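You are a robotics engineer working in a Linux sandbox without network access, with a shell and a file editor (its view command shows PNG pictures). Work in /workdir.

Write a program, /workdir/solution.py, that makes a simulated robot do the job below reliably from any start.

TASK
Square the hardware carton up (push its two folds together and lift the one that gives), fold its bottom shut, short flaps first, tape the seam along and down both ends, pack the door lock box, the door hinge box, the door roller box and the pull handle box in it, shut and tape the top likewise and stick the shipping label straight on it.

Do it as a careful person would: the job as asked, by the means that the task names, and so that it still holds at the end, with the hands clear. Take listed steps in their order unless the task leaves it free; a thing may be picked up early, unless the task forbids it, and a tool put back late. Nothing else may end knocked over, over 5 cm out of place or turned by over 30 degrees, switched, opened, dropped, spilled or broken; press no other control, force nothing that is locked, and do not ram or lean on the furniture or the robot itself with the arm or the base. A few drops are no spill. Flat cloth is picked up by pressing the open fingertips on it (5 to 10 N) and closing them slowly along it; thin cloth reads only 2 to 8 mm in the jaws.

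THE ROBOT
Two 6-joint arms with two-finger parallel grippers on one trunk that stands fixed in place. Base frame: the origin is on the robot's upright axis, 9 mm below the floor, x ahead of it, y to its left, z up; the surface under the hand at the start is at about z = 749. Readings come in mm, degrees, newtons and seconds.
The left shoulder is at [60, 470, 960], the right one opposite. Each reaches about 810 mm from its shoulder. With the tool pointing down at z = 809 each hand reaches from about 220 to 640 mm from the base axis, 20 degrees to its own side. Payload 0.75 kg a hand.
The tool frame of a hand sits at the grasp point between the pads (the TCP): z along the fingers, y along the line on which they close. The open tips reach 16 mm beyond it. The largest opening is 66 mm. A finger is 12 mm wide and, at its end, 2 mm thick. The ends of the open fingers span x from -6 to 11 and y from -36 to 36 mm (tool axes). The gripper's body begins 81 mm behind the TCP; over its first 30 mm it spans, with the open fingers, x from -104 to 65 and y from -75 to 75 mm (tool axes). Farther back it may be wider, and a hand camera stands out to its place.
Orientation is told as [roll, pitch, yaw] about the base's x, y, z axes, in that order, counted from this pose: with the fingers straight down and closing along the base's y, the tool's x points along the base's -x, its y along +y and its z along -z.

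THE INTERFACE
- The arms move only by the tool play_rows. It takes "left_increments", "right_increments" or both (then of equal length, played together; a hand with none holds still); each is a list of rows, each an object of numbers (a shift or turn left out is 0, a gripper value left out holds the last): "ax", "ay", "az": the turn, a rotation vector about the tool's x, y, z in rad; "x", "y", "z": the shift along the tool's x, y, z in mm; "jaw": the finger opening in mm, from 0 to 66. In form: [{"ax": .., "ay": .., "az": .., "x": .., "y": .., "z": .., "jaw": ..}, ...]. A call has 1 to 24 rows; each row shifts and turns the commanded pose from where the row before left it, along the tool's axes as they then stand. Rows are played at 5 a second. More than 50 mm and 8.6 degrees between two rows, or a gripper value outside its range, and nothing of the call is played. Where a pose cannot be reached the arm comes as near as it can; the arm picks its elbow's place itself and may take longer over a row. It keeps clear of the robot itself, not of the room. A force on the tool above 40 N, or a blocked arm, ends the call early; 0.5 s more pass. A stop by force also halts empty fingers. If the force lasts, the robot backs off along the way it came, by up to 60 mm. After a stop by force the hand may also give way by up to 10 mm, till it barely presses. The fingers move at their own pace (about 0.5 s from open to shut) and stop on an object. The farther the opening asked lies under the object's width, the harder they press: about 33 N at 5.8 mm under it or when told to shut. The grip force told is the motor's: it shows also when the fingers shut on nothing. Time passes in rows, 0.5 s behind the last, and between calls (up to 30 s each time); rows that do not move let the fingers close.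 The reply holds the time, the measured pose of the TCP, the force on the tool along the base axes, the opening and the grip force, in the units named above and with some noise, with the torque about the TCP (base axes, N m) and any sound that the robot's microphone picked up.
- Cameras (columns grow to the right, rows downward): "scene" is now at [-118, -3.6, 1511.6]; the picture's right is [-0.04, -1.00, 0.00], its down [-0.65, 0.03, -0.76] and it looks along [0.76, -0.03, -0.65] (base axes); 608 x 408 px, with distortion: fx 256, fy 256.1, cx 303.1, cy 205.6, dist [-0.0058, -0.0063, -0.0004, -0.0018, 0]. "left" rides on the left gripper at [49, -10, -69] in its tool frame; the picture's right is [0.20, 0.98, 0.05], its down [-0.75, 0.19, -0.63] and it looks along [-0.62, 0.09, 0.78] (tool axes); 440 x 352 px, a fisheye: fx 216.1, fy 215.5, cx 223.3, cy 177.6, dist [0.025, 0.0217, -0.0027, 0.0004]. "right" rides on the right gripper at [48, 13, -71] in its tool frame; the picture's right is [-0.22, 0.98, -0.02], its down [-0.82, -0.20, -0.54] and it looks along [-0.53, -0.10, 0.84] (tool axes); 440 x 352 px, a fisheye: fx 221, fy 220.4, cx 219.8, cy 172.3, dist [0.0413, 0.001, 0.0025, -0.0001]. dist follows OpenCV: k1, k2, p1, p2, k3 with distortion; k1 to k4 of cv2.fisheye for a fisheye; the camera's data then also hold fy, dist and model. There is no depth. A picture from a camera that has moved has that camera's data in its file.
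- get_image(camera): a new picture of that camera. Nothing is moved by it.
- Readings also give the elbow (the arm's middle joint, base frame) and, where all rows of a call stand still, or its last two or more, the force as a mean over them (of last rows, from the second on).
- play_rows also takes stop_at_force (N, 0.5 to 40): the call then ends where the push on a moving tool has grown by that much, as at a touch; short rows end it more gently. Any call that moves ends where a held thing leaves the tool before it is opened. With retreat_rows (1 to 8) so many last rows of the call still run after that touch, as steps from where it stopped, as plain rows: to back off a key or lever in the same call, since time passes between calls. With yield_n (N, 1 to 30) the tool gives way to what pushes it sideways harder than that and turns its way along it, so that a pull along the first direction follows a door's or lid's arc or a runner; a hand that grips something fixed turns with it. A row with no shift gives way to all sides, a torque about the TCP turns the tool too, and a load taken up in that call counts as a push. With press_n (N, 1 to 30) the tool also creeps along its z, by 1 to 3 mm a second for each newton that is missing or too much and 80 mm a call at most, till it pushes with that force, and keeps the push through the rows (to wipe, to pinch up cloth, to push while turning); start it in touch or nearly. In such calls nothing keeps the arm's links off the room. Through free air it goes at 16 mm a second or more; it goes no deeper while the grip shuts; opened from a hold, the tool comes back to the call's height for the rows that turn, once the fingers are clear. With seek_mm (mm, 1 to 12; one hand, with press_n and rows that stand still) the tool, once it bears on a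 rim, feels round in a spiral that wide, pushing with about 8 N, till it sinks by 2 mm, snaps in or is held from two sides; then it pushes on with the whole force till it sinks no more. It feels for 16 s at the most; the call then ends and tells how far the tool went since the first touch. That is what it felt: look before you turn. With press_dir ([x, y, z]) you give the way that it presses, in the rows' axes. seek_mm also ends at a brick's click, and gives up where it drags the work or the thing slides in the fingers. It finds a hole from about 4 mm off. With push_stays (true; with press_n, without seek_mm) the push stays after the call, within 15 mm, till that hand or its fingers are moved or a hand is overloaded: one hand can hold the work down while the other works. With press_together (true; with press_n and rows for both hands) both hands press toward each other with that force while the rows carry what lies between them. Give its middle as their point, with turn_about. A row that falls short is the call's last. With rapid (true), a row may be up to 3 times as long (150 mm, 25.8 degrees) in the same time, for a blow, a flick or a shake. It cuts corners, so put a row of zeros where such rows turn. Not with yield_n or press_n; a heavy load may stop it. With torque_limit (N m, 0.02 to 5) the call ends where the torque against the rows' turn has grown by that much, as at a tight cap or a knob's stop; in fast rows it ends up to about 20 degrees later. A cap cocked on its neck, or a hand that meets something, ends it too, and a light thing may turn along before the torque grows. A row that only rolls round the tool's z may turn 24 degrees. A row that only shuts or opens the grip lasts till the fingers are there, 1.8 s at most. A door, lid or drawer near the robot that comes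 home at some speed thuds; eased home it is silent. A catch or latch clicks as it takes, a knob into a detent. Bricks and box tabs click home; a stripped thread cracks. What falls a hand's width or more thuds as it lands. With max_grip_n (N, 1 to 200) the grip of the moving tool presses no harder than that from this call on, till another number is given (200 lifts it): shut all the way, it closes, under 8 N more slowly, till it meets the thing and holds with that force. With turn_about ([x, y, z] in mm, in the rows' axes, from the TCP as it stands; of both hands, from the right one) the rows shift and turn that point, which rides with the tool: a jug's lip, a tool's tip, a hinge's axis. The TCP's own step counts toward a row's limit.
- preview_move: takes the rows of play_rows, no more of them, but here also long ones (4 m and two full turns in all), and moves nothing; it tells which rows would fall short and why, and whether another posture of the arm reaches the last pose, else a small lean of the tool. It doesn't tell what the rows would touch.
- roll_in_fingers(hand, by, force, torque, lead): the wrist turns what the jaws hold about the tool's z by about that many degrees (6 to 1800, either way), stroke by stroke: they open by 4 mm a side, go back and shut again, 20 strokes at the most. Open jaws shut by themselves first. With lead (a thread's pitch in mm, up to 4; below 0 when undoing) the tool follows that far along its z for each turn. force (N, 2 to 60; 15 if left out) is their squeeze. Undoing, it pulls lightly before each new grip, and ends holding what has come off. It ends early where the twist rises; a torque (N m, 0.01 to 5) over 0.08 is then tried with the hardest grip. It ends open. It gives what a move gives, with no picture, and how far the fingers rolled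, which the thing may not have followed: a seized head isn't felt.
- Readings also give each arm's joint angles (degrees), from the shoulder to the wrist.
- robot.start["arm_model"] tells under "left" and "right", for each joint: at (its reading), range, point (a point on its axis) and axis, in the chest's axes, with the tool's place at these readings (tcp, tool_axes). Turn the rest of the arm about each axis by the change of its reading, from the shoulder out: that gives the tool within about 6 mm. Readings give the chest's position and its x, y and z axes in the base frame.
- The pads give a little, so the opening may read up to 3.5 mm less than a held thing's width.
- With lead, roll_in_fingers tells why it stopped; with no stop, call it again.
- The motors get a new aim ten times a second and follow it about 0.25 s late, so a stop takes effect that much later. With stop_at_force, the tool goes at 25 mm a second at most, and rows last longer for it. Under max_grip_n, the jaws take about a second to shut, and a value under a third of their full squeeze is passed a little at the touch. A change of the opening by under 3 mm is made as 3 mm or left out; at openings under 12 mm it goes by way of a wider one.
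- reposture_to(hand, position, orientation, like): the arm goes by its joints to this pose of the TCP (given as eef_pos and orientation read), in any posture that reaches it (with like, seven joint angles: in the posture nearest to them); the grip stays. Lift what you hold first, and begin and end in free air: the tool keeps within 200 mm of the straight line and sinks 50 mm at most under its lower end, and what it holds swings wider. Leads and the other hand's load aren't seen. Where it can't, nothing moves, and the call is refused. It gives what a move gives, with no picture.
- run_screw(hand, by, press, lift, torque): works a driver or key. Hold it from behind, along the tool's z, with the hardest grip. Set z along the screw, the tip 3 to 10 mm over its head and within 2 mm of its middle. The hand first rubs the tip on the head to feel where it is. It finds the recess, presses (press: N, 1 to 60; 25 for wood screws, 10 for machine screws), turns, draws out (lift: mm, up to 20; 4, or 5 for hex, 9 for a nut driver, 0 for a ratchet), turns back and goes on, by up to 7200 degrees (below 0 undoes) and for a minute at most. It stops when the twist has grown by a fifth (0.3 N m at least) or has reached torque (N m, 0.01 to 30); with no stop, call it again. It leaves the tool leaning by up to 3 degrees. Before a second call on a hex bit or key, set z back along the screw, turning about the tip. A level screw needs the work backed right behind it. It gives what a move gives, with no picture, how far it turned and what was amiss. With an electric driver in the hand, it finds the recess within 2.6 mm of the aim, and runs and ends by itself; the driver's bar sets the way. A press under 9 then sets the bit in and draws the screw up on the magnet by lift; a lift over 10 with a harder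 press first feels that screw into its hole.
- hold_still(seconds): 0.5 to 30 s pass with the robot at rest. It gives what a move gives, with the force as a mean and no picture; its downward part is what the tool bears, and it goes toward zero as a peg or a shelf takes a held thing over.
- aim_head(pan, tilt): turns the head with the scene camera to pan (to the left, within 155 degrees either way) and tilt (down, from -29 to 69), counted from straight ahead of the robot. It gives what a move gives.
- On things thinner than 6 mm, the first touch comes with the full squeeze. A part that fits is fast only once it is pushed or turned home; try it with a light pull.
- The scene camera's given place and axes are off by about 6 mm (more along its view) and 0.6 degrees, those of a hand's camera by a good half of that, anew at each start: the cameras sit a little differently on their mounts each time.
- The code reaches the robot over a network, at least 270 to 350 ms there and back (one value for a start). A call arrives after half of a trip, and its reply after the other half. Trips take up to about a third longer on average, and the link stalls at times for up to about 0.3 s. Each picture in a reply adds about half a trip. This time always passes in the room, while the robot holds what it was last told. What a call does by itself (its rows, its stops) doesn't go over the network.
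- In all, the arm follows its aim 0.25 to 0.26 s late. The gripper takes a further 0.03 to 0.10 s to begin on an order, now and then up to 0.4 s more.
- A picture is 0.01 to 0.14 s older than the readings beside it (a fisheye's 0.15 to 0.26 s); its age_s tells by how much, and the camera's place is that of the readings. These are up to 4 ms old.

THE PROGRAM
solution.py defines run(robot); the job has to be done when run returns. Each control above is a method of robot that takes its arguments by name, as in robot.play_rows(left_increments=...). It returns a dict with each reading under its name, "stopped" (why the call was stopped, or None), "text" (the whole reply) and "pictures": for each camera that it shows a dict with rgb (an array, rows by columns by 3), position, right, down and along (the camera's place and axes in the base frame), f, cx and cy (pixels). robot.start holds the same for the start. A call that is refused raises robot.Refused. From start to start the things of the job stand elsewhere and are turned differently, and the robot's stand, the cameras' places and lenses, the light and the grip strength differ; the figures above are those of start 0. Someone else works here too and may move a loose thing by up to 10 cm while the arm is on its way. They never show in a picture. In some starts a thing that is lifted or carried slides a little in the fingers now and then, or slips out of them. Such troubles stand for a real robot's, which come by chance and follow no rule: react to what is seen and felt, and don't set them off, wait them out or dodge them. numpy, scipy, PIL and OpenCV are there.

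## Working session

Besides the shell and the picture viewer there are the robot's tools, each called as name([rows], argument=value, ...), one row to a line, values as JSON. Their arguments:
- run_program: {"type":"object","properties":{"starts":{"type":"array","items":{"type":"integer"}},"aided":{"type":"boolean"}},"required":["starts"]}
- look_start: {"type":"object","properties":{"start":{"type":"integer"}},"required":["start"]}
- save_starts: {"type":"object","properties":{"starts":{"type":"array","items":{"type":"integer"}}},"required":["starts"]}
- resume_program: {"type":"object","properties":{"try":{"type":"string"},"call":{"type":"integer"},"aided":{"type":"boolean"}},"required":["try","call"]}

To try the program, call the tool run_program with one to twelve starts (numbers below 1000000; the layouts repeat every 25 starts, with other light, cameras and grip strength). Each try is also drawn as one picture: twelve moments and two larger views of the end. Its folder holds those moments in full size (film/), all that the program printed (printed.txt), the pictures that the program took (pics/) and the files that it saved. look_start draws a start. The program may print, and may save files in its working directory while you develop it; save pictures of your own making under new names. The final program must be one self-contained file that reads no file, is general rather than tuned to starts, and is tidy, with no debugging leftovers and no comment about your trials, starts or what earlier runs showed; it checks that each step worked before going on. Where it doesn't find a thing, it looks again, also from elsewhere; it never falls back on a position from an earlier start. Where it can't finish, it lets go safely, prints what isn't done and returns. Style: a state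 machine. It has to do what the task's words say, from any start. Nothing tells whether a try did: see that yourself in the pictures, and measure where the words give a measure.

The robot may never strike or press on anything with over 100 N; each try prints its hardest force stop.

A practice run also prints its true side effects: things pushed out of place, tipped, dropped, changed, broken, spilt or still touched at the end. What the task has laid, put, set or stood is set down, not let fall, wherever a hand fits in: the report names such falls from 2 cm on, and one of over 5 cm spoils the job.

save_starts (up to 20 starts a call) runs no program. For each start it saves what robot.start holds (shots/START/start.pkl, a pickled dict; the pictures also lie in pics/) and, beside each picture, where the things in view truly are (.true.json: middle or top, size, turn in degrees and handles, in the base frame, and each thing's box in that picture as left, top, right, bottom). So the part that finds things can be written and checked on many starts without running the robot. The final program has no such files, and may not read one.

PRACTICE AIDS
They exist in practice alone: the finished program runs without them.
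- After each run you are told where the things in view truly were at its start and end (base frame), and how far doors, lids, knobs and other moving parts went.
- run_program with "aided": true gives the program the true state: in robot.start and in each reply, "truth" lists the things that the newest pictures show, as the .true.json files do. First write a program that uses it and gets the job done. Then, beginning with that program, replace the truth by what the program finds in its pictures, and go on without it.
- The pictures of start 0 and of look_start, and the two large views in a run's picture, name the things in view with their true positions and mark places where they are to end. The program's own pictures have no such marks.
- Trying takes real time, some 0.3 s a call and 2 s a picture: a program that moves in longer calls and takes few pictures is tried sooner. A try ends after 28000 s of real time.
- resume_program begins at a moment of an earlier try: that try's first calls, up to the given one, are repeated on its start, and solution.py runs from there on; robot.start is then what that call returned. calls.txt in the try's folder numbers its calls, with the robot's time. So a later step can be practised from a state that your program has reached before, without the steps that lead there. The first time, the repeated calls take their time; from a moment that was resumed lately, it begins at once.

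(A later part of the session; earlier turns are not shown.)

```bash
cd /workdir && cat src/d_scene.py
```

```text
# ------------------------------------------------------------------------------------------------------ things

LENGTH, WIDTH, FLAP, CARD = 213.6, 153.6, 76.0, 3.6     # between the middles of the carton's walls
SHORT_HINGE, LONG_HINGE = 47.0, 50.5                    # from the middle of the walls to the flaps' creases
SHUT_END, OPEN_END = LONG_HINGE + CARD / 2, LONG_HINGE + FLAP
FLAT_HEIGHT = 9.0
PANEL = np.array(list(itertools.product((0, 1), (0, 1), (-0.5, 0.5))))
BOXES = {"door hinge box": ("yellow", vec(86, 50, 30)), "door lock box": ("blue", vec(112, 52, 36)),
         "door roller box": ("green", vec(74, 46, 38)), "pull handle box": ("red", vec(104, 42, 28))}
# The boxes go in in this order, in two stacks: how far off the seam, and on which box.
STACKS = {"door hinge box": (-36, None), "door lock box": (36, None),
          "pull handle box": (36, "door lock box"), "door roller box": (-36, "door hinge box")}
STACK_X, BOX_WEIGHT, CARTON_WEIGHT = -30, 3.5, 1.0
# The gun's frame sits in its roller: x toward the nose, y toward the blade, z along the roller.
ROLLER_RADIUS, GUN_THICKNESS, GUN_WEIGHT = 12.5, 58.0, 4.3
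GUN_MIDDLE, GUN_GRIP, GUN_MASS_CENTRE = vec(-141, 50, 0), vec(-185, 33, -12), vec(-116, 50, 0)
LABEL_LENGTH, LABEL_WIDTH, FEEDER_HEIGHT = 114.0, 76.0, 75.5
LABEL_SHAPE = cuboid(LABEL_LENGTH, LABEL_WIDTH, 0, 0)
GUN_SHAPE = prism(lattice((-290, -164), (22, 44)), -12, 12), prism(circle(-103.6, 58.7, 54.4, 32), -24, 24)
GUN_NOSE = prism([*circle(0, 0, ROLLER_RADIUS), (-60, 22), (-90, 5)], -24, 24)
GUN_HEAD = prism([(13, -13), (13, 13), (-15, 62), (-65, 100), (-103, 115), (-160, 100), (-160, -13)], -29, 29)
FLAT_SHAPE = cuboid(356, 252, 3, FLAT_HEIGHT)
LEAFLET_SHAPE = np.array([(x, y, z) for x in (-211, 211) for y, z in ((-90, 0), (54, 265))])


def carton_shape(skew, upper=(0, 0, 0, 0), lower=0):
    """Walls and flaps of the standing carton. The upper flaps: short left, long right, short right, long left."""
    corners = [x * LENGTH / 2 * level(0) + y * WIDTH / 2 * level(90 + skew) for x, y in ((-1, 1), (-1, -1), (1, -1), (1, 1))]
    parts = []
    for a, b, hinge, angle in zip(corners, corners[1:] + corners, (SHORT_HINGE, LONG_HINGE) * 2, upper):
        along = unit(b - a)
        inward = np.cross(UP, along)
        panels = [(-hinge * UP, 2 * hinge * UP, -1)]
        panels += [(end * hinge * UP, FLAP * (inward * sin(fold) + end * UP * cos(fold)), 2) for end, fold in ((1, angle), (-1, lower))]
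        for root, span, inset in panels:
            sides = np.array([b - a - 2 * inset * along, span, CARD * unit(np.cross(along, span))])
            parts.append(a + inset * along + root + PANEL @ sides)
    return parts


def lying_shape(skew):
    height = WIDTH * cos(skew) + CARD
    return [part @ about_x(90).T + height / 2 * UP for part in carton_shape(skew)]


class Scene:
    """Where the things are."""

    def __init__(self):
        self.bench = self.bench_edges = None
        self.boxes, self.bench_colours = {}, {}
        self.skew, self.flaps, self.upright = 0, [0] * 4, False
        self.agreement = 0              # of the last fit with the pictures, from 0 to 1
        self.flat = self.tube = self.carton = self.gun = self.label = self.leaflet = None

    def on_bench(self, spot, x=0, y=0):
        return Spot(vec(*spot.at(x, y, 0)[:2], self.bench), spot.yaw)

    def inside_edge(self, points):
        """How far points lie within the bench's edge."""
        return -(points[..., :2] @ self.bench_edges[:, :2].T + self.bench_edges[:, 2]).max(-1)

    def fixtures(self):
        """What has to stay where it is: the robot's own stand, the leaflet, the feeder and the label that juts out of it."""
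        return [STAND, self.leaflet, Block(self.on_bench(self.label, 26), 122, 124, 77),
                Block(self.on_bench(self.label), LABEL_LENGTH + 4, LABEL_WIDTH + 4, 77)]

    def gun_block(self):
        return Block(self.on_bench(self.gun, *GUN_MIDDLE[:2]), 310, 128, GUN_THICKNESS)

    def carton_block(self):
        if self.carton:
            rise = SHUT_END + FLAP * cos(min(90, *map(abs, self.flaps)))
            spread = -2 * FLAP * sin(min(0, *self.flaps[1::2]))
            return Block(self.on_bench(self.carton), LENGTH + 10, WIDTH + 10 + spread, self.carton.p[2] - self.bench + rise)
        if self.tube:
            return Block(self.on_bench(self.tube), LENGTH + 30, 2 * OPEN_END, WIDTH + CARD)
        return flat_block(self.flat)

    def obstacles(self, *skip):
        things = {"bench": Block(Spot(vec(0, 0, 0), 0), 4000, 4000, self.bench), "gun": self.gun_block(),
                  "carton": self.carton_block(), **self.boxes}
        return self.fixtures() + [block for name, block in things.items() if name not in skip]

    # ---- finding

    def shares(self, view, points, colour):
        """How much the points look like a colour, and which of them are in sight."""
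        rgb, known = view.sample(points)
        return likeness(rgb, colour, self.bench_colours[view.camera]) * known, known

    def colour_map(self, colour, height, views):
        """How much each cell of the grid, at a height above the bench, looks like a colour."""
        grid = GRID + (self.bench + height) * UP
        weights = [np.minimum(1, 400 / np.linalg.norm(grid - view.p, axis=-1)) ** 2 for view in views]
        seen, known = sum(weight * np.array(self.shares(view, grid, colour)) for view, weight in zip(views, weights))
        return (seen + 0.01) / (known + 0.05)

    def search(self, name, marks, views, near=None, leeway=180, avoid=()):
        """The rough spot of a thing, and the views that show it best. Marks are (colour, height, points)."""
        free = math.prod(block.distance(GRID.reshape(-1, 3)).reshape(GRID.shape[:2]) >= 0 for block in avoid)
        maps = [free * self.colour_map(colour, height, views) for colour, height, _ in marks]
        cell, yaw, score = best_match(maps, [points for *_, points in marks], near or Spot(None, 0), leeway)
        if score < 0.3:
            raise Setback(f"the {name} is not to be seen")
        spot = Spot(GRID[cell] + self.bench * UP, yaw)
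        shown = {view: math.prod(self.shares(view, spot.world(prism(points, height, height)), colour)[0].mean()
                                 for colour, height, points in marks) ** (1 / len(marks)) for view in views}
        good = [view for view in views if shown[view] > 0.4 * max(shown.values())]
        return spot, sorted(good, key=lambda view: norm(view.p - spot.p) / shown[view])[:7]

    def fit(self, shape, starts, spread, views, colour=None):
        """Fits a shape to the pictures: to a given colour, or else to the colours that it has in each picture.

        Of several starts, the first is the likeliest. The room beyond the bench may have any colour, so it counts less.
        """
        points = np.vstack([part for start in starts for part in shape(*start)])
        centre = (points.min(0) + points.max(0)) / 2
        sightings = [Sighting(view, centre, 25 + np.linalg.norm(points - centre, axis=1).max()) for view in views]
        for _ in range(1 if colour else 2):
            for sighting in sightings:
                if colour:
                    sighting.weigh(likeness(sighting.rgb, colour, self.bench_colours[sighting.view.camera]),
                                   np.where(self.inside_edge(sighting.ground(self.bench)) > -15, 1, 0.25))
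                else:
                    sighting.learn_colours(shape(*starts[0]))
            fits, merits = zip(*(fit_outline(shape, start, spread, sightings) for start in starts))
            starts = [fits[np.argmax(merits * 0.98 ** np.arange(len(fits)))]]
        cover, evidence = np.array([(sighting.cover(shape(*starts[0])), sighting.evidence) for sighting in sightings]).swapaxes(0, 1)
        self.agreement = (cover * evidence > 0).sum() / (1 + (evidence > 0).sum() + (cover * evidence < 0).sum())
        return starts[0]

    def settle(self, shape, spots, views, colour=None, rise=0, more=(), spread=()):
        """Fits an upright shape. Returns its spot, which may be higher or lower by `rise`, and its other numbers."""
        points = np.vstack(shape(*more))
        middle = (points.min(0) + points.max(0)) / 2

        def placed(x, y, z, yaw, *numbers):
            return [Spot(vec(x, y, z), yaw).world(part - middle) for part in shape(*numbers)]

        starts = [(*spot.world(middle), spot.yaw, *more) for spot in spots]
        x, y, z, yaw, *numbers = self.fit(placed, starts, (5, 5, rise, 3, *spread), views, colour)
        return Spot(Spot(vec(x, y, z), yaw).world(-middle), yaw), *numbers

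    def survey(self, views):
        self.bench = self.bench or 745.0
        for camera in (*HANDS, SCENE):
            self.bench_colours[camera] = bench_colour([view for view in views if view.camera == camera], self.bench)
        for _ in range(2):
            self.bench = self.find_label(views, rise=5).p[2] - FEEDER_HEIGHT
        bare = cv2.erode((self.colour_map("bench", 0, views) > 0.6).astype(np.uint8), np.ones((5, 5)))
        _, areas = cv2.connectedComponents(bare)
        ahead = areas[(bare > 0) & (abs(GRID[..., 0] - 520) < 200) & (abs(GRID[..., 1]) < 430)]
        self.bench_edges = ConvexHull(GRID[np.isin(areas, ahead), :2]).equations
        self.find_leaflet(views)
        self.find_flat(views)
        self.find_gun(views)
        for name in BOXES:
            self.find_box(name, views)

    def find_flat(self, views):
        marks = [("card", FLAT_HEIGHT, lattice(np.linspace(-172, 172, 9), np.linspace(-120, 120, 5)))]
        spot, views = self.search("carton", marks, views, Spot(None, -180), 90)
        spot, = self.settle(lambda: [FLAT_SHAPE], [spot], views, "card")
        # The slot between the flaps of the upper layer tells which way round it lies.
        lines = np.array([[(x, y, FLAT_HEIGHT) for y in (*range(-120, -55, 8), *range(60, 125, 8))] for x in range(-37, -22)])
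        self.flat = max((Spot(spot.p, wrap(spot.yaw + turn + 90) - 90) for turn in (0, 180)), key=lambda way: sum(
            np.ptp(np.median(rgb[..., 0], axis=1)) for rgb, known in (view.sample(way.world(lines)) for view in views) if known.all()))
        return self.flat

    def find_tube(self, views):
        marks = [("card", height, lattice(shift + np.linspace(-100, 100, 4), (-120, 0, 120))) for shift, height in ((-15, 6), (15, 140))]
        spot, views = self.search("carton", marks, views, self.tube, 45)
        self.tube, self.skew = self.settle(lying_shape, [self.tube, spot], views, "card", more=[-8], spread=[5])
        return self.tube

    def find_carton(self, views):
        """Finds the standing carton, how far it is out of square, and how far its upper flaps are folded."""
        lower = 90 if self.upright else 0
        height = SHUT_END if self.upright else OPEN_END
        loose = not self.upright and max(self.flaps) < 60
        walls = np.r_[lattice(np.linspace(-100, 100, 5), (-72, 72)), lattice((-102, 102), (-36, 0, 36))]
        walls = walls @ (level(0)[:2], level(90 + self.skew)[:2])
        marks = [("card", 4, walls), ("card", height + 44, walls), ("not card", 0, walls * (1.16, 1.24))]
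        spot, views = self.search("carton", marks, views, self.carton, 45)
        self.carton, self.skew, *flaps = self.settle(
            lambda skew, *flaps: carton_shape(skew, flaps, lower), [self.on_bench(start).raised(height) for start in (self.carton, spot)],
            views, "card", more=[self.skew * loose, *np.minimum(self.flaps, 85)], spread=[3 * loose, 12, 12, 12, 12])
        # A flap may be hidden in the outline, but it does not fold by itself.
        self.flaps = [angle if before > 20 else min(angle, 20) for angle, before in zip(flaps, self.flaps)]
        return self.carton

    def tape_cover(self, views):
        """The share of the seam, and of the way down each end wall, that is more orange than the card beside it."""
        across, covers = (-52, -42, -8, 8, 42, 52), []
        faces = [(UP, [[(x, y, SHUT_END) for y in across] for x in range(-90, 91, 15)])]
        faces += [(end * self.carton.x, [[(end * LENGTH / 2, y, SHUT_END - drop) for y in across] for drop in range(12, 37, 4)])
                  for end in (-1, 1)]
        for normal, points in faces:
            points, taped = self.carton.world(points), np.zeros(len(points), bool)
            for view in views:
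                if unit(view.p - points[0, 2]) @ normal > 0.25:
                    rgb, known = view.sample(points)
                    orange = chroma(rgb) @ level(HUES["orange"][0])[:2]
                    taped |= known.all(1) & (orange[:, 2:4].min(1) - np.median(orange[:, [0, 1, 4, 5]], axis=1) > 0.15)
            covers.append(taped.mean())
        return covers

    def find_leaflet(self, views):
        marks = [("white", height, lattice(range(-200, 201, 25), [0.54 * height - 90])) for height in (8, 130, 250)]
        marks.append(("not white", 0, lattice(range(-200, 201, 25), [-102])))
        spot, views = self.search("leaflet", marks, views, Spot(None, -90), 60)
        spot, = self.settle(lambda: [LEAFLET_SHAPE], [spot], views)
        self.leaflet = Block(spot, 424, 196, 267)

    def find_box(self, name, views, near=None):
        colour, size = BOXES[name]
        base = near.p[2] - self.bench if near else 0
        along = np.linspace(-0.4, 0.4, 7) * size[0]
        marks = [(colour, base + size[2], lattice(along, size[1] * vec(0.27, 0.38))),
                 ("white", base + size[2], lattice(along, size[1] * vec(-0.33, 0.02)))]
        spot, views = self.search(name, marks, views, near, avoid=[] if near else [self.gun_block(), self.carton_block(), self.leaflet])
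        known = self.boxes[name].length / size[0] if name in self.boxes else None
        spot, scale = self.settle(lambda scale: [scale * cuboid(*size[:2], 0, size[2])], [spot.raised(base)], views,
                                  more=[known or 1], spread=[0 if known else 0.04])
        self.boxes[name] = Block(spot, *(scale * size))
        return self.boxes[name]

    def find_gun(self, views, near=None):
        marks = [("red", 36, lattice(range(-280, -170, 12), [33])), ("orange", 52, circle(-105, 57, 47)), ("red", 52, circle(-105, 57, 24))]
        spot, views = self.search("tape gun", marks, views, near)
        self.gun, = self.settle(lambda: GUN_SHAPE, [spot.raised(GUN_THICKNESS / 2)], views)
        return self.gun

    def find_hold(self, views, tool, hold):
        """How the gun sits in the hand."""
        def shape(*slip):
            p, R = hold.slipped(*slip)
            return [tool.p + (p + part @ R.T) @ tool.R.T for part in (*GUN_SHAPE, GUN_NOSE)]

        return hold.slipped(*self.fit(shape, [(0, 0, 0)], (5, 5, 3), views))

    def find_label(self, views, rise=0):
        marks = [("white", FEEDER_HEIGHT, lattice(range(-50, 51, 20), range(-30, 31, 20))),
                 ("dark", FEEDER_HEIGHT - 8, lattice((66, 76), range(-50, 51, 20)))]
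        spot, views = self.search("label", marks, views, self.label, avoid=[self.leaflet] if self.leaflet else [])
        self.label, = self.settle(lambda: [LABEL_SHAPE], [spot.raised(FEEDER_HEIGHT)], views, rise=rise)
        return self.label

    def shows_label(self, views, corners):
        face = corners[0] + lattice(np.linspace(0.1, 0.9, 6), np.linspace(0.1, 0.9, 9)) @ (corners[1:3] - corners[0])
        return max(self.shares(view, face, "white")[0].mean() for view in views) > 0.4

    def find_held_label(self, views, tool, grip):
        """How the label sits between the fingers."""
        def shape(slant, depth, aside, droop):
            return [tool.p + grip._replace(slant=slant, depth=depth, aside=aside).outline(droop) @ tool.R.T]

        slant, depth, aside, _ = self.fit(shape, [(grip.slant, grip.depth, grip.aside, 5)], (5, 4, 4, 5), views)
        return grip._replace(slant=slant, depth=depth, aside=aside)

    def find_stuck_label(self, views, near):
        height = near.p[2] - self.bench
        marks = [("not card", height, lattice(range(-50, 51, 20), range(-30, 31, 20))), ("card", height, lattice((-70, 70), (-20, 0, 20)))]
        spot, views = self.search("label", marks, views, near, 45)
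        label, = self.settle(lambda: [LABEL_SHAPE], [spot.raised(height)], views)
        if norm(label.p - near.p) > 45 or not self.shows_label(views, label.world(LABEL_SHAPE)):
            raise Setback("the label is not on the carton")
        return label


def flat_block(flat):
    return Block(flat, LENGTH + WIDTH, 2 * OPEN_END, FLAT_HEIGHT)
```

```bash
cd /workdir && cat src/b_arm.py src/e_body.py
```

```text
# -------------------------------------------------------------------------------------------------------- arms

ELBOW = vec(59.55, 0, 300)
FOREARM, WRIST_TO_TCP, TIP = 300.0, 199.75, 16.0
JOINT_LOW = vec(-175, -104, 24, -175, -105, -175)
JOINT_HIGH = vec(175, 70, 170, 175, 126, 175)
STIFFNESS = np.radians([43, 265, 227, 78, 37, 10.4])    # N m per degree
SAG = vec(0, 0.1, 0.11, 0.45, 0.22, 0)                  # degrees per N m of the arm's own weight
LAG = vec(0.24, 0.58, 0.5, 0.18, 0.15, 0.32)            # degrees by which friction holds a joint back
STRAIGHT = 9                                            # degrees within which the wrist counts as straight
REACH = 590                                             # from the shoulder to the wrist
OPEN = 66
STAND = Block(Spot(vec(0, 0, 0), 0), 384, 1400, 840)

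Load = namedtuple("Load", "weight centre tip")          # a held thing, with its middle and its working end in the tool frame


class Setback(Exception):
    """A step did not go as planned."""


def hand_points(pose, jaw=OPEN):
    """Points on the outside of the fingers, the gripper's rail, its cameras and the wrist."""
    fingers = [(x * wide, y * (jaw / 2 + thick), z) for x in (-1, 1) for y in (-1, 1)
               for wide, thick, z in ((6, 2, 16), (14, 15, -20), (24, 29, -55))]
    rail = itertools.product((-20, 20), (-75, -38, 0, 38, 75), (-81, -103))
    housing = itertools.product((-104, -65), (-22, 22), (-102, -140))
    rest = [(65, -22, -80), (65, 22, -80), (30, 0, -140), (30, 0, -200), (-30, 0, -200), (0, 35, -200), (0, -35, -200)]
    return pose[0] + np.array([*fingers, *rail, *housing, *rest]) @ pose[1].T


def swept(aims, carried=()):
    """Points that the hand passes through, with those that it carries (given in the tool frame)."""
    return np.vstack([np.r_[hand_points(aim, aim.jaw), aim.p + np.reshape(carried, (-1, 3)) @ aim.R.T] for aim in aims])


def tip_at(point, R, jaw=0, force=None, **more):
    """The aim that puts the middle of the fingertips at a point."""
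    return Aim(point - TIP * R[:, 2], R, jaw, force, **more)


def pad_at(point, R, facing, jaw, force=None, **more):
    """The aim that puts the tip of the pad which looks along `facing` at a point."""
    return tip_at(point + np.sign(R[:, 1] @ facing) * jaw / 2 * R[:, 1], R, jaw, force, **more)


class Arm:
    """One arm: its kinematics, the errors of its joint readings, and what it was last told."""

    def __init__(self, name):
        self.name = name
        self.side = 1 if name == LEFT else -1
        self.shoulder = vec(60, 470 * self.side, 960)
        self.signs = vec(-self.side, 1, 1, -self.side, 1, -self.side)
        self.offsets, self.shift = np.zeros(6), np.zeros(3)
        self.jaw = OPEN
        self.q = self.sent = self.wrench = self.trend = self.load = None

    def start_at(self, q):
        self.q, self.sent, self.wrench, self.trend = q, self.forward(q), np.zeros(6), np.zeros(6)

    def bent_alike(self, q):
        return q[4] * np.sign(self.q[4]) > STRAIGHT

    def links(self, q):
        waist = about_z(q[0])
        upper = waist @ about_y(q[1])
        fore = upper @ about_y(q[2])
        rolled = fore @ about_z(q[3])
        bent = rolled @ about_y(q[4])
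        elbow = self.shoulder + upper @ ELBOW
        return waist, upper, fore, rolled, bent, bent @ about_z(q[5]), elbow, elbow + FOREARM * fore[:, 2]

    def forward(self, q):
        *_, tool, _, wrist = self.links(q)
        return wrist + WRIST_TO_TCP * tool[:, 2], tool

    def inverse(self, p, R):
        wrist = p - WRIST_TO_TCP * R[:, 2] - self.shoulder
        upper, crook = norm(ELBOW), atan2(ELBOW[0], ELBOW[2])
        cos_bend = (wrist @ wrist - upper ** 2 - FOREARM ** 2) / (2 * upper * FOREARM)
        if abs(cos_bend) > 0.998:
            return []
        bend = math.degrees(math.acos(cos_bend))
        lean = atan2(norm(wrist[:2]), wrist[2]) - atan2(FOREARM * sin(bend), upper + FOREARM * cos_bend)
        arm = vec(heading_of(wrist), lean - crook, bend + crook)
        M = (about_z(arm[0]) @ about_y(lean + bend)).T @ R
        roll, pitch, twist = heading_of(M[:, 2]), atan2(norm(M[:2, 2]), M[2, 2]), atan2(M[2, 1], -M[2, 0])
        return [wrap(vec(*arm, roll, pitch, twist)), wrap(vec(*arm, roll + 180, -pitch, twist + 180))]

    @staticmethod
    def nearest(postures, near):
        return min((near + wrap(q - near) for q in postures), key=lambda q: abs(q - near).sum(), default=None)

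    def set_offsets(self, offsets):
        """The readings are trimmed so that the joints' errors leave the tool in place at the arm's home pose."""
        home = self.shoulder + (340, 0, -60)
        self.offsets = offsets
        self.shift = home - self.forward(self.inverse(home, TOOL_DOWN)[0] + offsets)[0]

    def pose(self, q):
        """Where the tool truly is at these joint readings."""
        p, R = self.forward(q + self.offsets)
        return Aim(p + self.shift, R)

    def spheres(self, q, jaw):
        """Centres and radii of spheres that cover the arm and its hand."""
        pose, (*_, elbow, wrist) = self.pose(q), self.links(q + self.offsets)
        hand = [(0, side * (jaw / 2 + out), z, radius) for side in (-1, 1) for out, z, radius in
                ((1, 12, 8), (3, 3, 10), (6, -9, 13), (9, -23, 17), (14, -40, 23), (17, -62, 28))]
        hand += [(0, y, -92, 26) for y in (-60, -30, 30, 60)] + [(x, 0, -120, 36) for x in (-85, -45, 0)]
        hand = np.array(hand + [(55, 0, -92, 24), (0, 0, -160, 42)])
        links = np.r_[np.linspace(self.shoulder, elbow, 10), np.linspace(elbow, wrist, 10)]
        return np.r_[pose.p + hand[:, :3] @ pose.R.T, links], np.r_[hand[:, 3], [50] * len(links)]

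    def postures(self, pose):
        return [q - self.offsets for q in self.inverse(pose[0] - self.shift, pose[1])]

    def within_reach(self, aim):
        """The aim, leaned about the tool's working end as far as it takes for the wrist to get there."""
        end = self.load.tip if self.load else TIP * UP
        point, lever = aim.p + aim.R @ end, aim.R @ (end + WRIST_TO_TCP * UP)
        outward = point - self.shift - self.shoulder
        for lean in np.arange(0, 14, 0.5):
            turn = from_rotvec(lean * unit(np.cross(lever, outward)))
            if norm(outward - turn @ lever) < REACH:
                break
        return aim.but(p=point - turn @ aim.R @ end, R=turn @ aim.R)

    def ease(self, aims, q):
        """How far a path begun at q keeps from joint limits, a straight wrist, and the stand as the robot reckons it."""
        least = math.inf
        for a, b in zip([aims[0], *aims], aims):
            count = 1 + int(max(norm(a.p - b.p) / 50, norm(a.R - b.R) / 0.3))
            for i in range(count):
                q = self.nearest(self.postures(b if i + 1 == count else blend(a, b, (i + 1) / count)), q)
                if q is None:
                    return -99.0
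                least = min(least, (q - JOINT_LOW).min(), (JOINT_HIGH - q).min(), abs(q[4]) - 6)
            if b.p[0] < 380 and b.p[2] < 860:
                least = min(least, clearance(hand_points(self.forward(q)), [STAND]) + 3)
        return least

    def best_ease(self, aims):
        return max((self.ease(aims, q) for q in self.postures(aims[0])), default=-99.0)

    def line(self, q, aim, count):
        """So many postures that take the tool straight from q to the aim."""
        start, way = self.pose(q), [q]
        for i in range(count):
            way.append(self.nearest(self.postures(blend(start, aim, (i + 1) / count)), way[-1]))
            if way[-1] is None or abs(way[-1]).max() > 195:
                raise Setback(f"the {self.name} hand cannot reach {np.round(aim.p)}")
        return way[1:]

    def rows_needed(self, q, aim, speed):
        start = self.pose(q)
        return math.ceil(max(aim.rows, 5 * norm(aim.p - start.p) / (aim.speed or speed), norm(to_rotvec(start.R.T @ aim.R)) / 7.2,
                             4 * abs(np.diff([q, *self.line(q, aim, 4)], axis=0)).max() / 12) - 0.01)

    def statics(self, q):
        """The tool's Jacobian (per m and radian), and the torques of the arm's own weight."""
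        waist, upper, fore, rolled, bent, tool, elbow, wrist = self.links(q)
        axes = np.array([UP, waist[:, 1], waist[:, 1], fore[:, 2], rolled[:, 1], tool[:, 2]])
        pivots = np.array([self.shoulder, self.shoulder, elbow, wrist, wrist, wrist])
        masses = ((0.799, self.shoulder + upper @ (20.7, 0, 226.5)), (0.793, elbow + fore @ (0, 0, 105.7)),
                  (0.322, elbow + rolled @ (0, 6.8, 251.3)), (0.415, wrist + bent @ (-10.6, 0, 46.7)),
                  (0.846, wrist + tool @ (-18.2, 0, 110)))
        torques = np.zeros(6)
        for joints, (mass, centre) in enumerate(masses, 2):
            lever = (centre - pivots[:joints]) / 1000
            torques[:joints] += 9.81 * mass * (axes[:joints, 1] * lever[:, 0] - axes[:joints, 0] * lever[:, 1])
        return np.r_[np.cross(axes, (wrist + WRIST_TO_TCP * tool[:, 2] - pivots) / 1000).T, axes.T], torques

    def row_to(self, q, wrench, jaw):
        """The next row. It aims beyond q by as much as the soft joints give to weight, friction and the wrench."""
        self.trend = np.clip(self.trend + (q - self.q) * 4, -1, 1)
        self.q, self.wrench = q, wrench
        if self.load:
            weight, centre, _ = self.load
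            wrench = wrench + weight * np.r_[UP, np.cross(self.pose(q).R @ centre / 1000, UP)]
        jacobian, torques = self.statics(q + self.offsets)
        p, R = self.forward(q - SAG * torques + LAG * self.trend + jacobian.T @ wrench / STIFFNESS)
        sent_p, sent_R = self.sent
        shift, turn = sent_R.T @ (p - sent_p), to_rotvec(sent_R.T @ R)
        shift, turn = shift / max(1, norm(shift) / 49.5), turn / max(1, norm(turn) / 8.5)
        self.sent = sent_p + sent_R @ shift, sent_R @ from_rotvec(turn)
        row = dict(zip(("x", "y", "z", "ax", "ay", "az"), np.r_[shift, np.radians(turn)].tolist()))
        if jaw is not None:
            self.jaw = row["jaw"] = float(jaw)
        return row


# ------------------------------------------------------------------------------------------------------ motion

class Body:
    """The robot's arms and cameras, in true coordinates."""

    def __init__(self, robot):
        self.robot = robot
        self.readings = dict(robot.start)
        self.sounds = Counter()
        self.arms = {hand: Arm(hand) for hand in HANDS}
        self.mounts = {camera: np.zeros(6) for camera in (*HANDS, SCENE)}
        for hand in HANDS:
            self.restart(hand)

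    def call(self, control, **arguments):
        try:
            reply = getattr(self.robot, control)(**arguments)
        except self.robot.Refused as refusal:
            raise Setback(f"{control} was refused: {refusal}") from refusal
        self.readings.update(reply)
        self.sounds.update(word for line in reply["text"].splitlines() if line.startswith("heard") for word in re.findall(r"\w+", line))
        return reply

    def joints(self, hand):
        arm = self.arms[hand]
        coarse = np.delete(self.readings[f"{hand}_joint angles"], 2) * arm.signs
        R = Rotation.from_euler("xyz", self.readings[f"{hand}_orientation"], degrees=True).as_matrix() @ TOOL_DOWN
        fine = arm.nearest(arm.inverse(vec(*self.readings[f"{hand}_eef_pos"]), R), coarse)
        return coarse if fine is None else fine

    def restart(self, hand):
        """After a stop the robot commands the pose that it measures."""
        self.arms[hand].start_at(self.joints(hand))

    def anchor(self, hand):
        """Rows are relative. In free air, this makes the robot's command equal to the one reckoned here."""
        arm = self.arms[hand]
        orientation = Rotation.from_matrix(arm.sent[1] @ TOOL_DOWN).as_euler("xyz", degrees=True)
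        self.call("reposture_to", hand=hand, position=arm.sent[0].tolist(), orientation=orientation.tolist(),
                  like=np.insert(arm.q * arm.signs, 2, 0).tolist())

    def pose(self, hand):
        return self.arms[hand].pose(self.joints(hand))

    def aim(self, hand):
        return self.arms[hand].pose(self.arms[hand].q)

    def tip(self, hand):
        pose = self.pose(hand)
        return pose.p + TIP * pose.R[:, 2]

    def above_aim(self, hand):
        return self.pose(hand).p[2] - self.aim(hand).p[2]

    def gap(self, hand):
        return self.readings[f"{hand}_finger_gap"]

    def wait(self, seconds):
        self.call("hold_still", seconds=seconds)

    def look(self, *cameras):
        views = []
        for camera in cameras:
            picture = self.call("get_image", camera=camera)["pictures"][camera]
            views.append(View(camera, picture, {hand: (arm, self.joints(hand), self.gap(hand)) for hand, arm in self.arms.items()}))
            views[-1].place(self.mounts[camera])
        return views

    def play(self, tracks, **options):
        """Plays one list of (joints, wrench, opening) a hand, a row each."""
        count = max(map(len, tracks.values()))
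        tracks = {hand: track + track[-1:] * (count - len(track)) for hand, track in tracks.items()}
        for first in range(0, count, 24):
            rows = {f"{hand}_increments": [self.arms[hand].row_to(*step) for step in track[first:first + 24]]
                    for hand, track in tracks.items()}
            reply = self.call("play_rows", **rows, **options)
            stopped = reply["stopped"] or " ".join(line for line in reply["text"].splitlines() if "out of reach" in line)
            if stopped:
                for hand in tracks:
                    self.restart(hand)
                raise Setback(stopped)

    def move(self, paths, speed=120, **options):
        """Takes each hand through its aims along straight lines, in step with the other. None waits a step."""
        tracks = {hand: [(self.arms[hand].q, self.arms[hand].wrench, None)] for hand in paths}
        for aims in itertools.zip_longest(*paths.values()):
            legs = {hand: self.arms[hand].within_reach(aim) for hand, aim in zip(paths, aims) if aim}
            count = max(self.arms[hand].rows_needed(tracks[hand][-1][0], aim, speed) for hand, aim in legs.items())
            for hand, track in tracks.items():
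                if hand not in legs:
                    track += track[-1:] * count
                    continue
                (q, wrench, _), aim = track[-1], legs[hand]
                goal = np.zeros(6) if aim.force is None else np.r_[aim.force, 0, 0, 0][:6]
                track += zip(self.arms[hand].line(q, aim, count), np.linspace(wrench, goal, count + 1)[1:], [aim.jaw] * count)
        self.play({hand: track[1:] for hand, track in tracks.items()}, **options)

    def between(self, hand, postures):
        """Postures a row apart that lead, joint by joint, from the present one through these."""
        arm, way = self.arms[hand], []
        for a, b in zip([arm.q, *postures], postures):
            poses = [arm.forward(q) for q in np.linspace(a, b, 7)]
            pace = max(max(norm(u[0] - v[0]) / 40, norm(to_rotvec(u[1].T @ v[1])) / 7.6) for u, v in zip(poses, poses[1:]))
            way += list(np.linspace(a, b, math.ceil(max(6 * pace, abs(b - a).max() / 12, 0.5)) + 1)[1:])
        return way

    def swing(self, ways, jaws):
        """Takes the arms through these postures. Where a wrist is straight, rows fail, so there the arm goes by its joints."""
        while ways:
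            legs = {hand: list(itertools.takewhile(self.arms[hand].bent_alike, way)) for hand, way in ways.items()}
            self.play({hand: [(q, np.zeros(6), jaws[hand]) for q in leg or [self.arms[hand].q]] for hand, leg in legs.items()})
            ways = {hand: way[len(legs[hand]):] for hand, way in ways.items() if len(way) > len(legs[hand])}
            for hand, way in ways.items():
                while len(way) > 1 and abs(way[0][4]) <= STRAIGHT:
                    way.pop(0)
                self.arms[hand].start_at(way.pop(0))
                self.anchor(hand)
            ways = {hand: way for hand, way in ways.items() if way}

    def route(self, hand, aims, blocks, carried):
        """A clear way to the first aim, ending in the posture that suits the aims after it."""
        arm, other = self.arms[hand], self.arms[OTHER[hand]]
        goal = max(arm.postures(aims[0]), default=None, key=lambda q: min(arm.ease(aims, q), 9) - abs(q - arm.q).max() / 45)
        if goal is None or arm.ease(aims, goal) < -12:
            raise Setback(f"the {hand} hand cannot work at {np.round(aims[0].p)}")
        other_hand = hand_points(other.pose(other.q), other.jaw)

        def room(q):
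            pose = arm.pose(q)
            points = np.vstack([hand_points(pose, max(arm.jaw, aims[0].jaw or 0)), *(pose.p + pose.R @ c for c in carried)])
            return min(clearance(points, blocks), cdist(points, other_hand).min() - 20)

        def raised(q, lift, back):
            pose = arm.pose(q)
            return arm.nearest(arm.postures(pose.shifted(lift * UP - back * level(q[0]))), q)

        needed = min(20, room(arm.q) - 3, room(goal) - 3)
        best_room, best_way = -math.inf, None
        for lift, back in ((0, 0), (50, 10), (100, 30), (60, 100), (170, 60), (150, 150), (250, 120)):
            stops = [raised(q, lift + max(0, arm.pose(r).p[2] - arm.pose(q).p[2]) / 2, back) if lift else None
                     for q, r in ((arm.q, goal), (goal, arm.q))]
            way = self.between(hand, [np.clip(q, JOINT_LOW, JOINT_HIGH) for q in stops if q is not None] + [goal])
            least = min(map(room, way))
            if least > best_room:
                best_room, best_way = least, way
            if least >= needed:
                break
        if best_room < min(0, needed - 10):
            raise Setback(f"the {hand} hand has no clear way to {np.round(aims[0].p)}")
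        return best_way

    def travel(self, paths, blocks, carried=()):
        """Takes each hand through free air to the beginning of its path. `carried` are points in the tool frame."""
        paths = {hand: [self.arms[hand].within_reach(aim) for aim in aims] for hand, aims in paths.items()}
        self.swing({hand: self.route(hand, aims, blocks, carried) for hand, aims in paths.items()},
                   {hand: aims[0].jaw for hand, aims in paths.items()})
```

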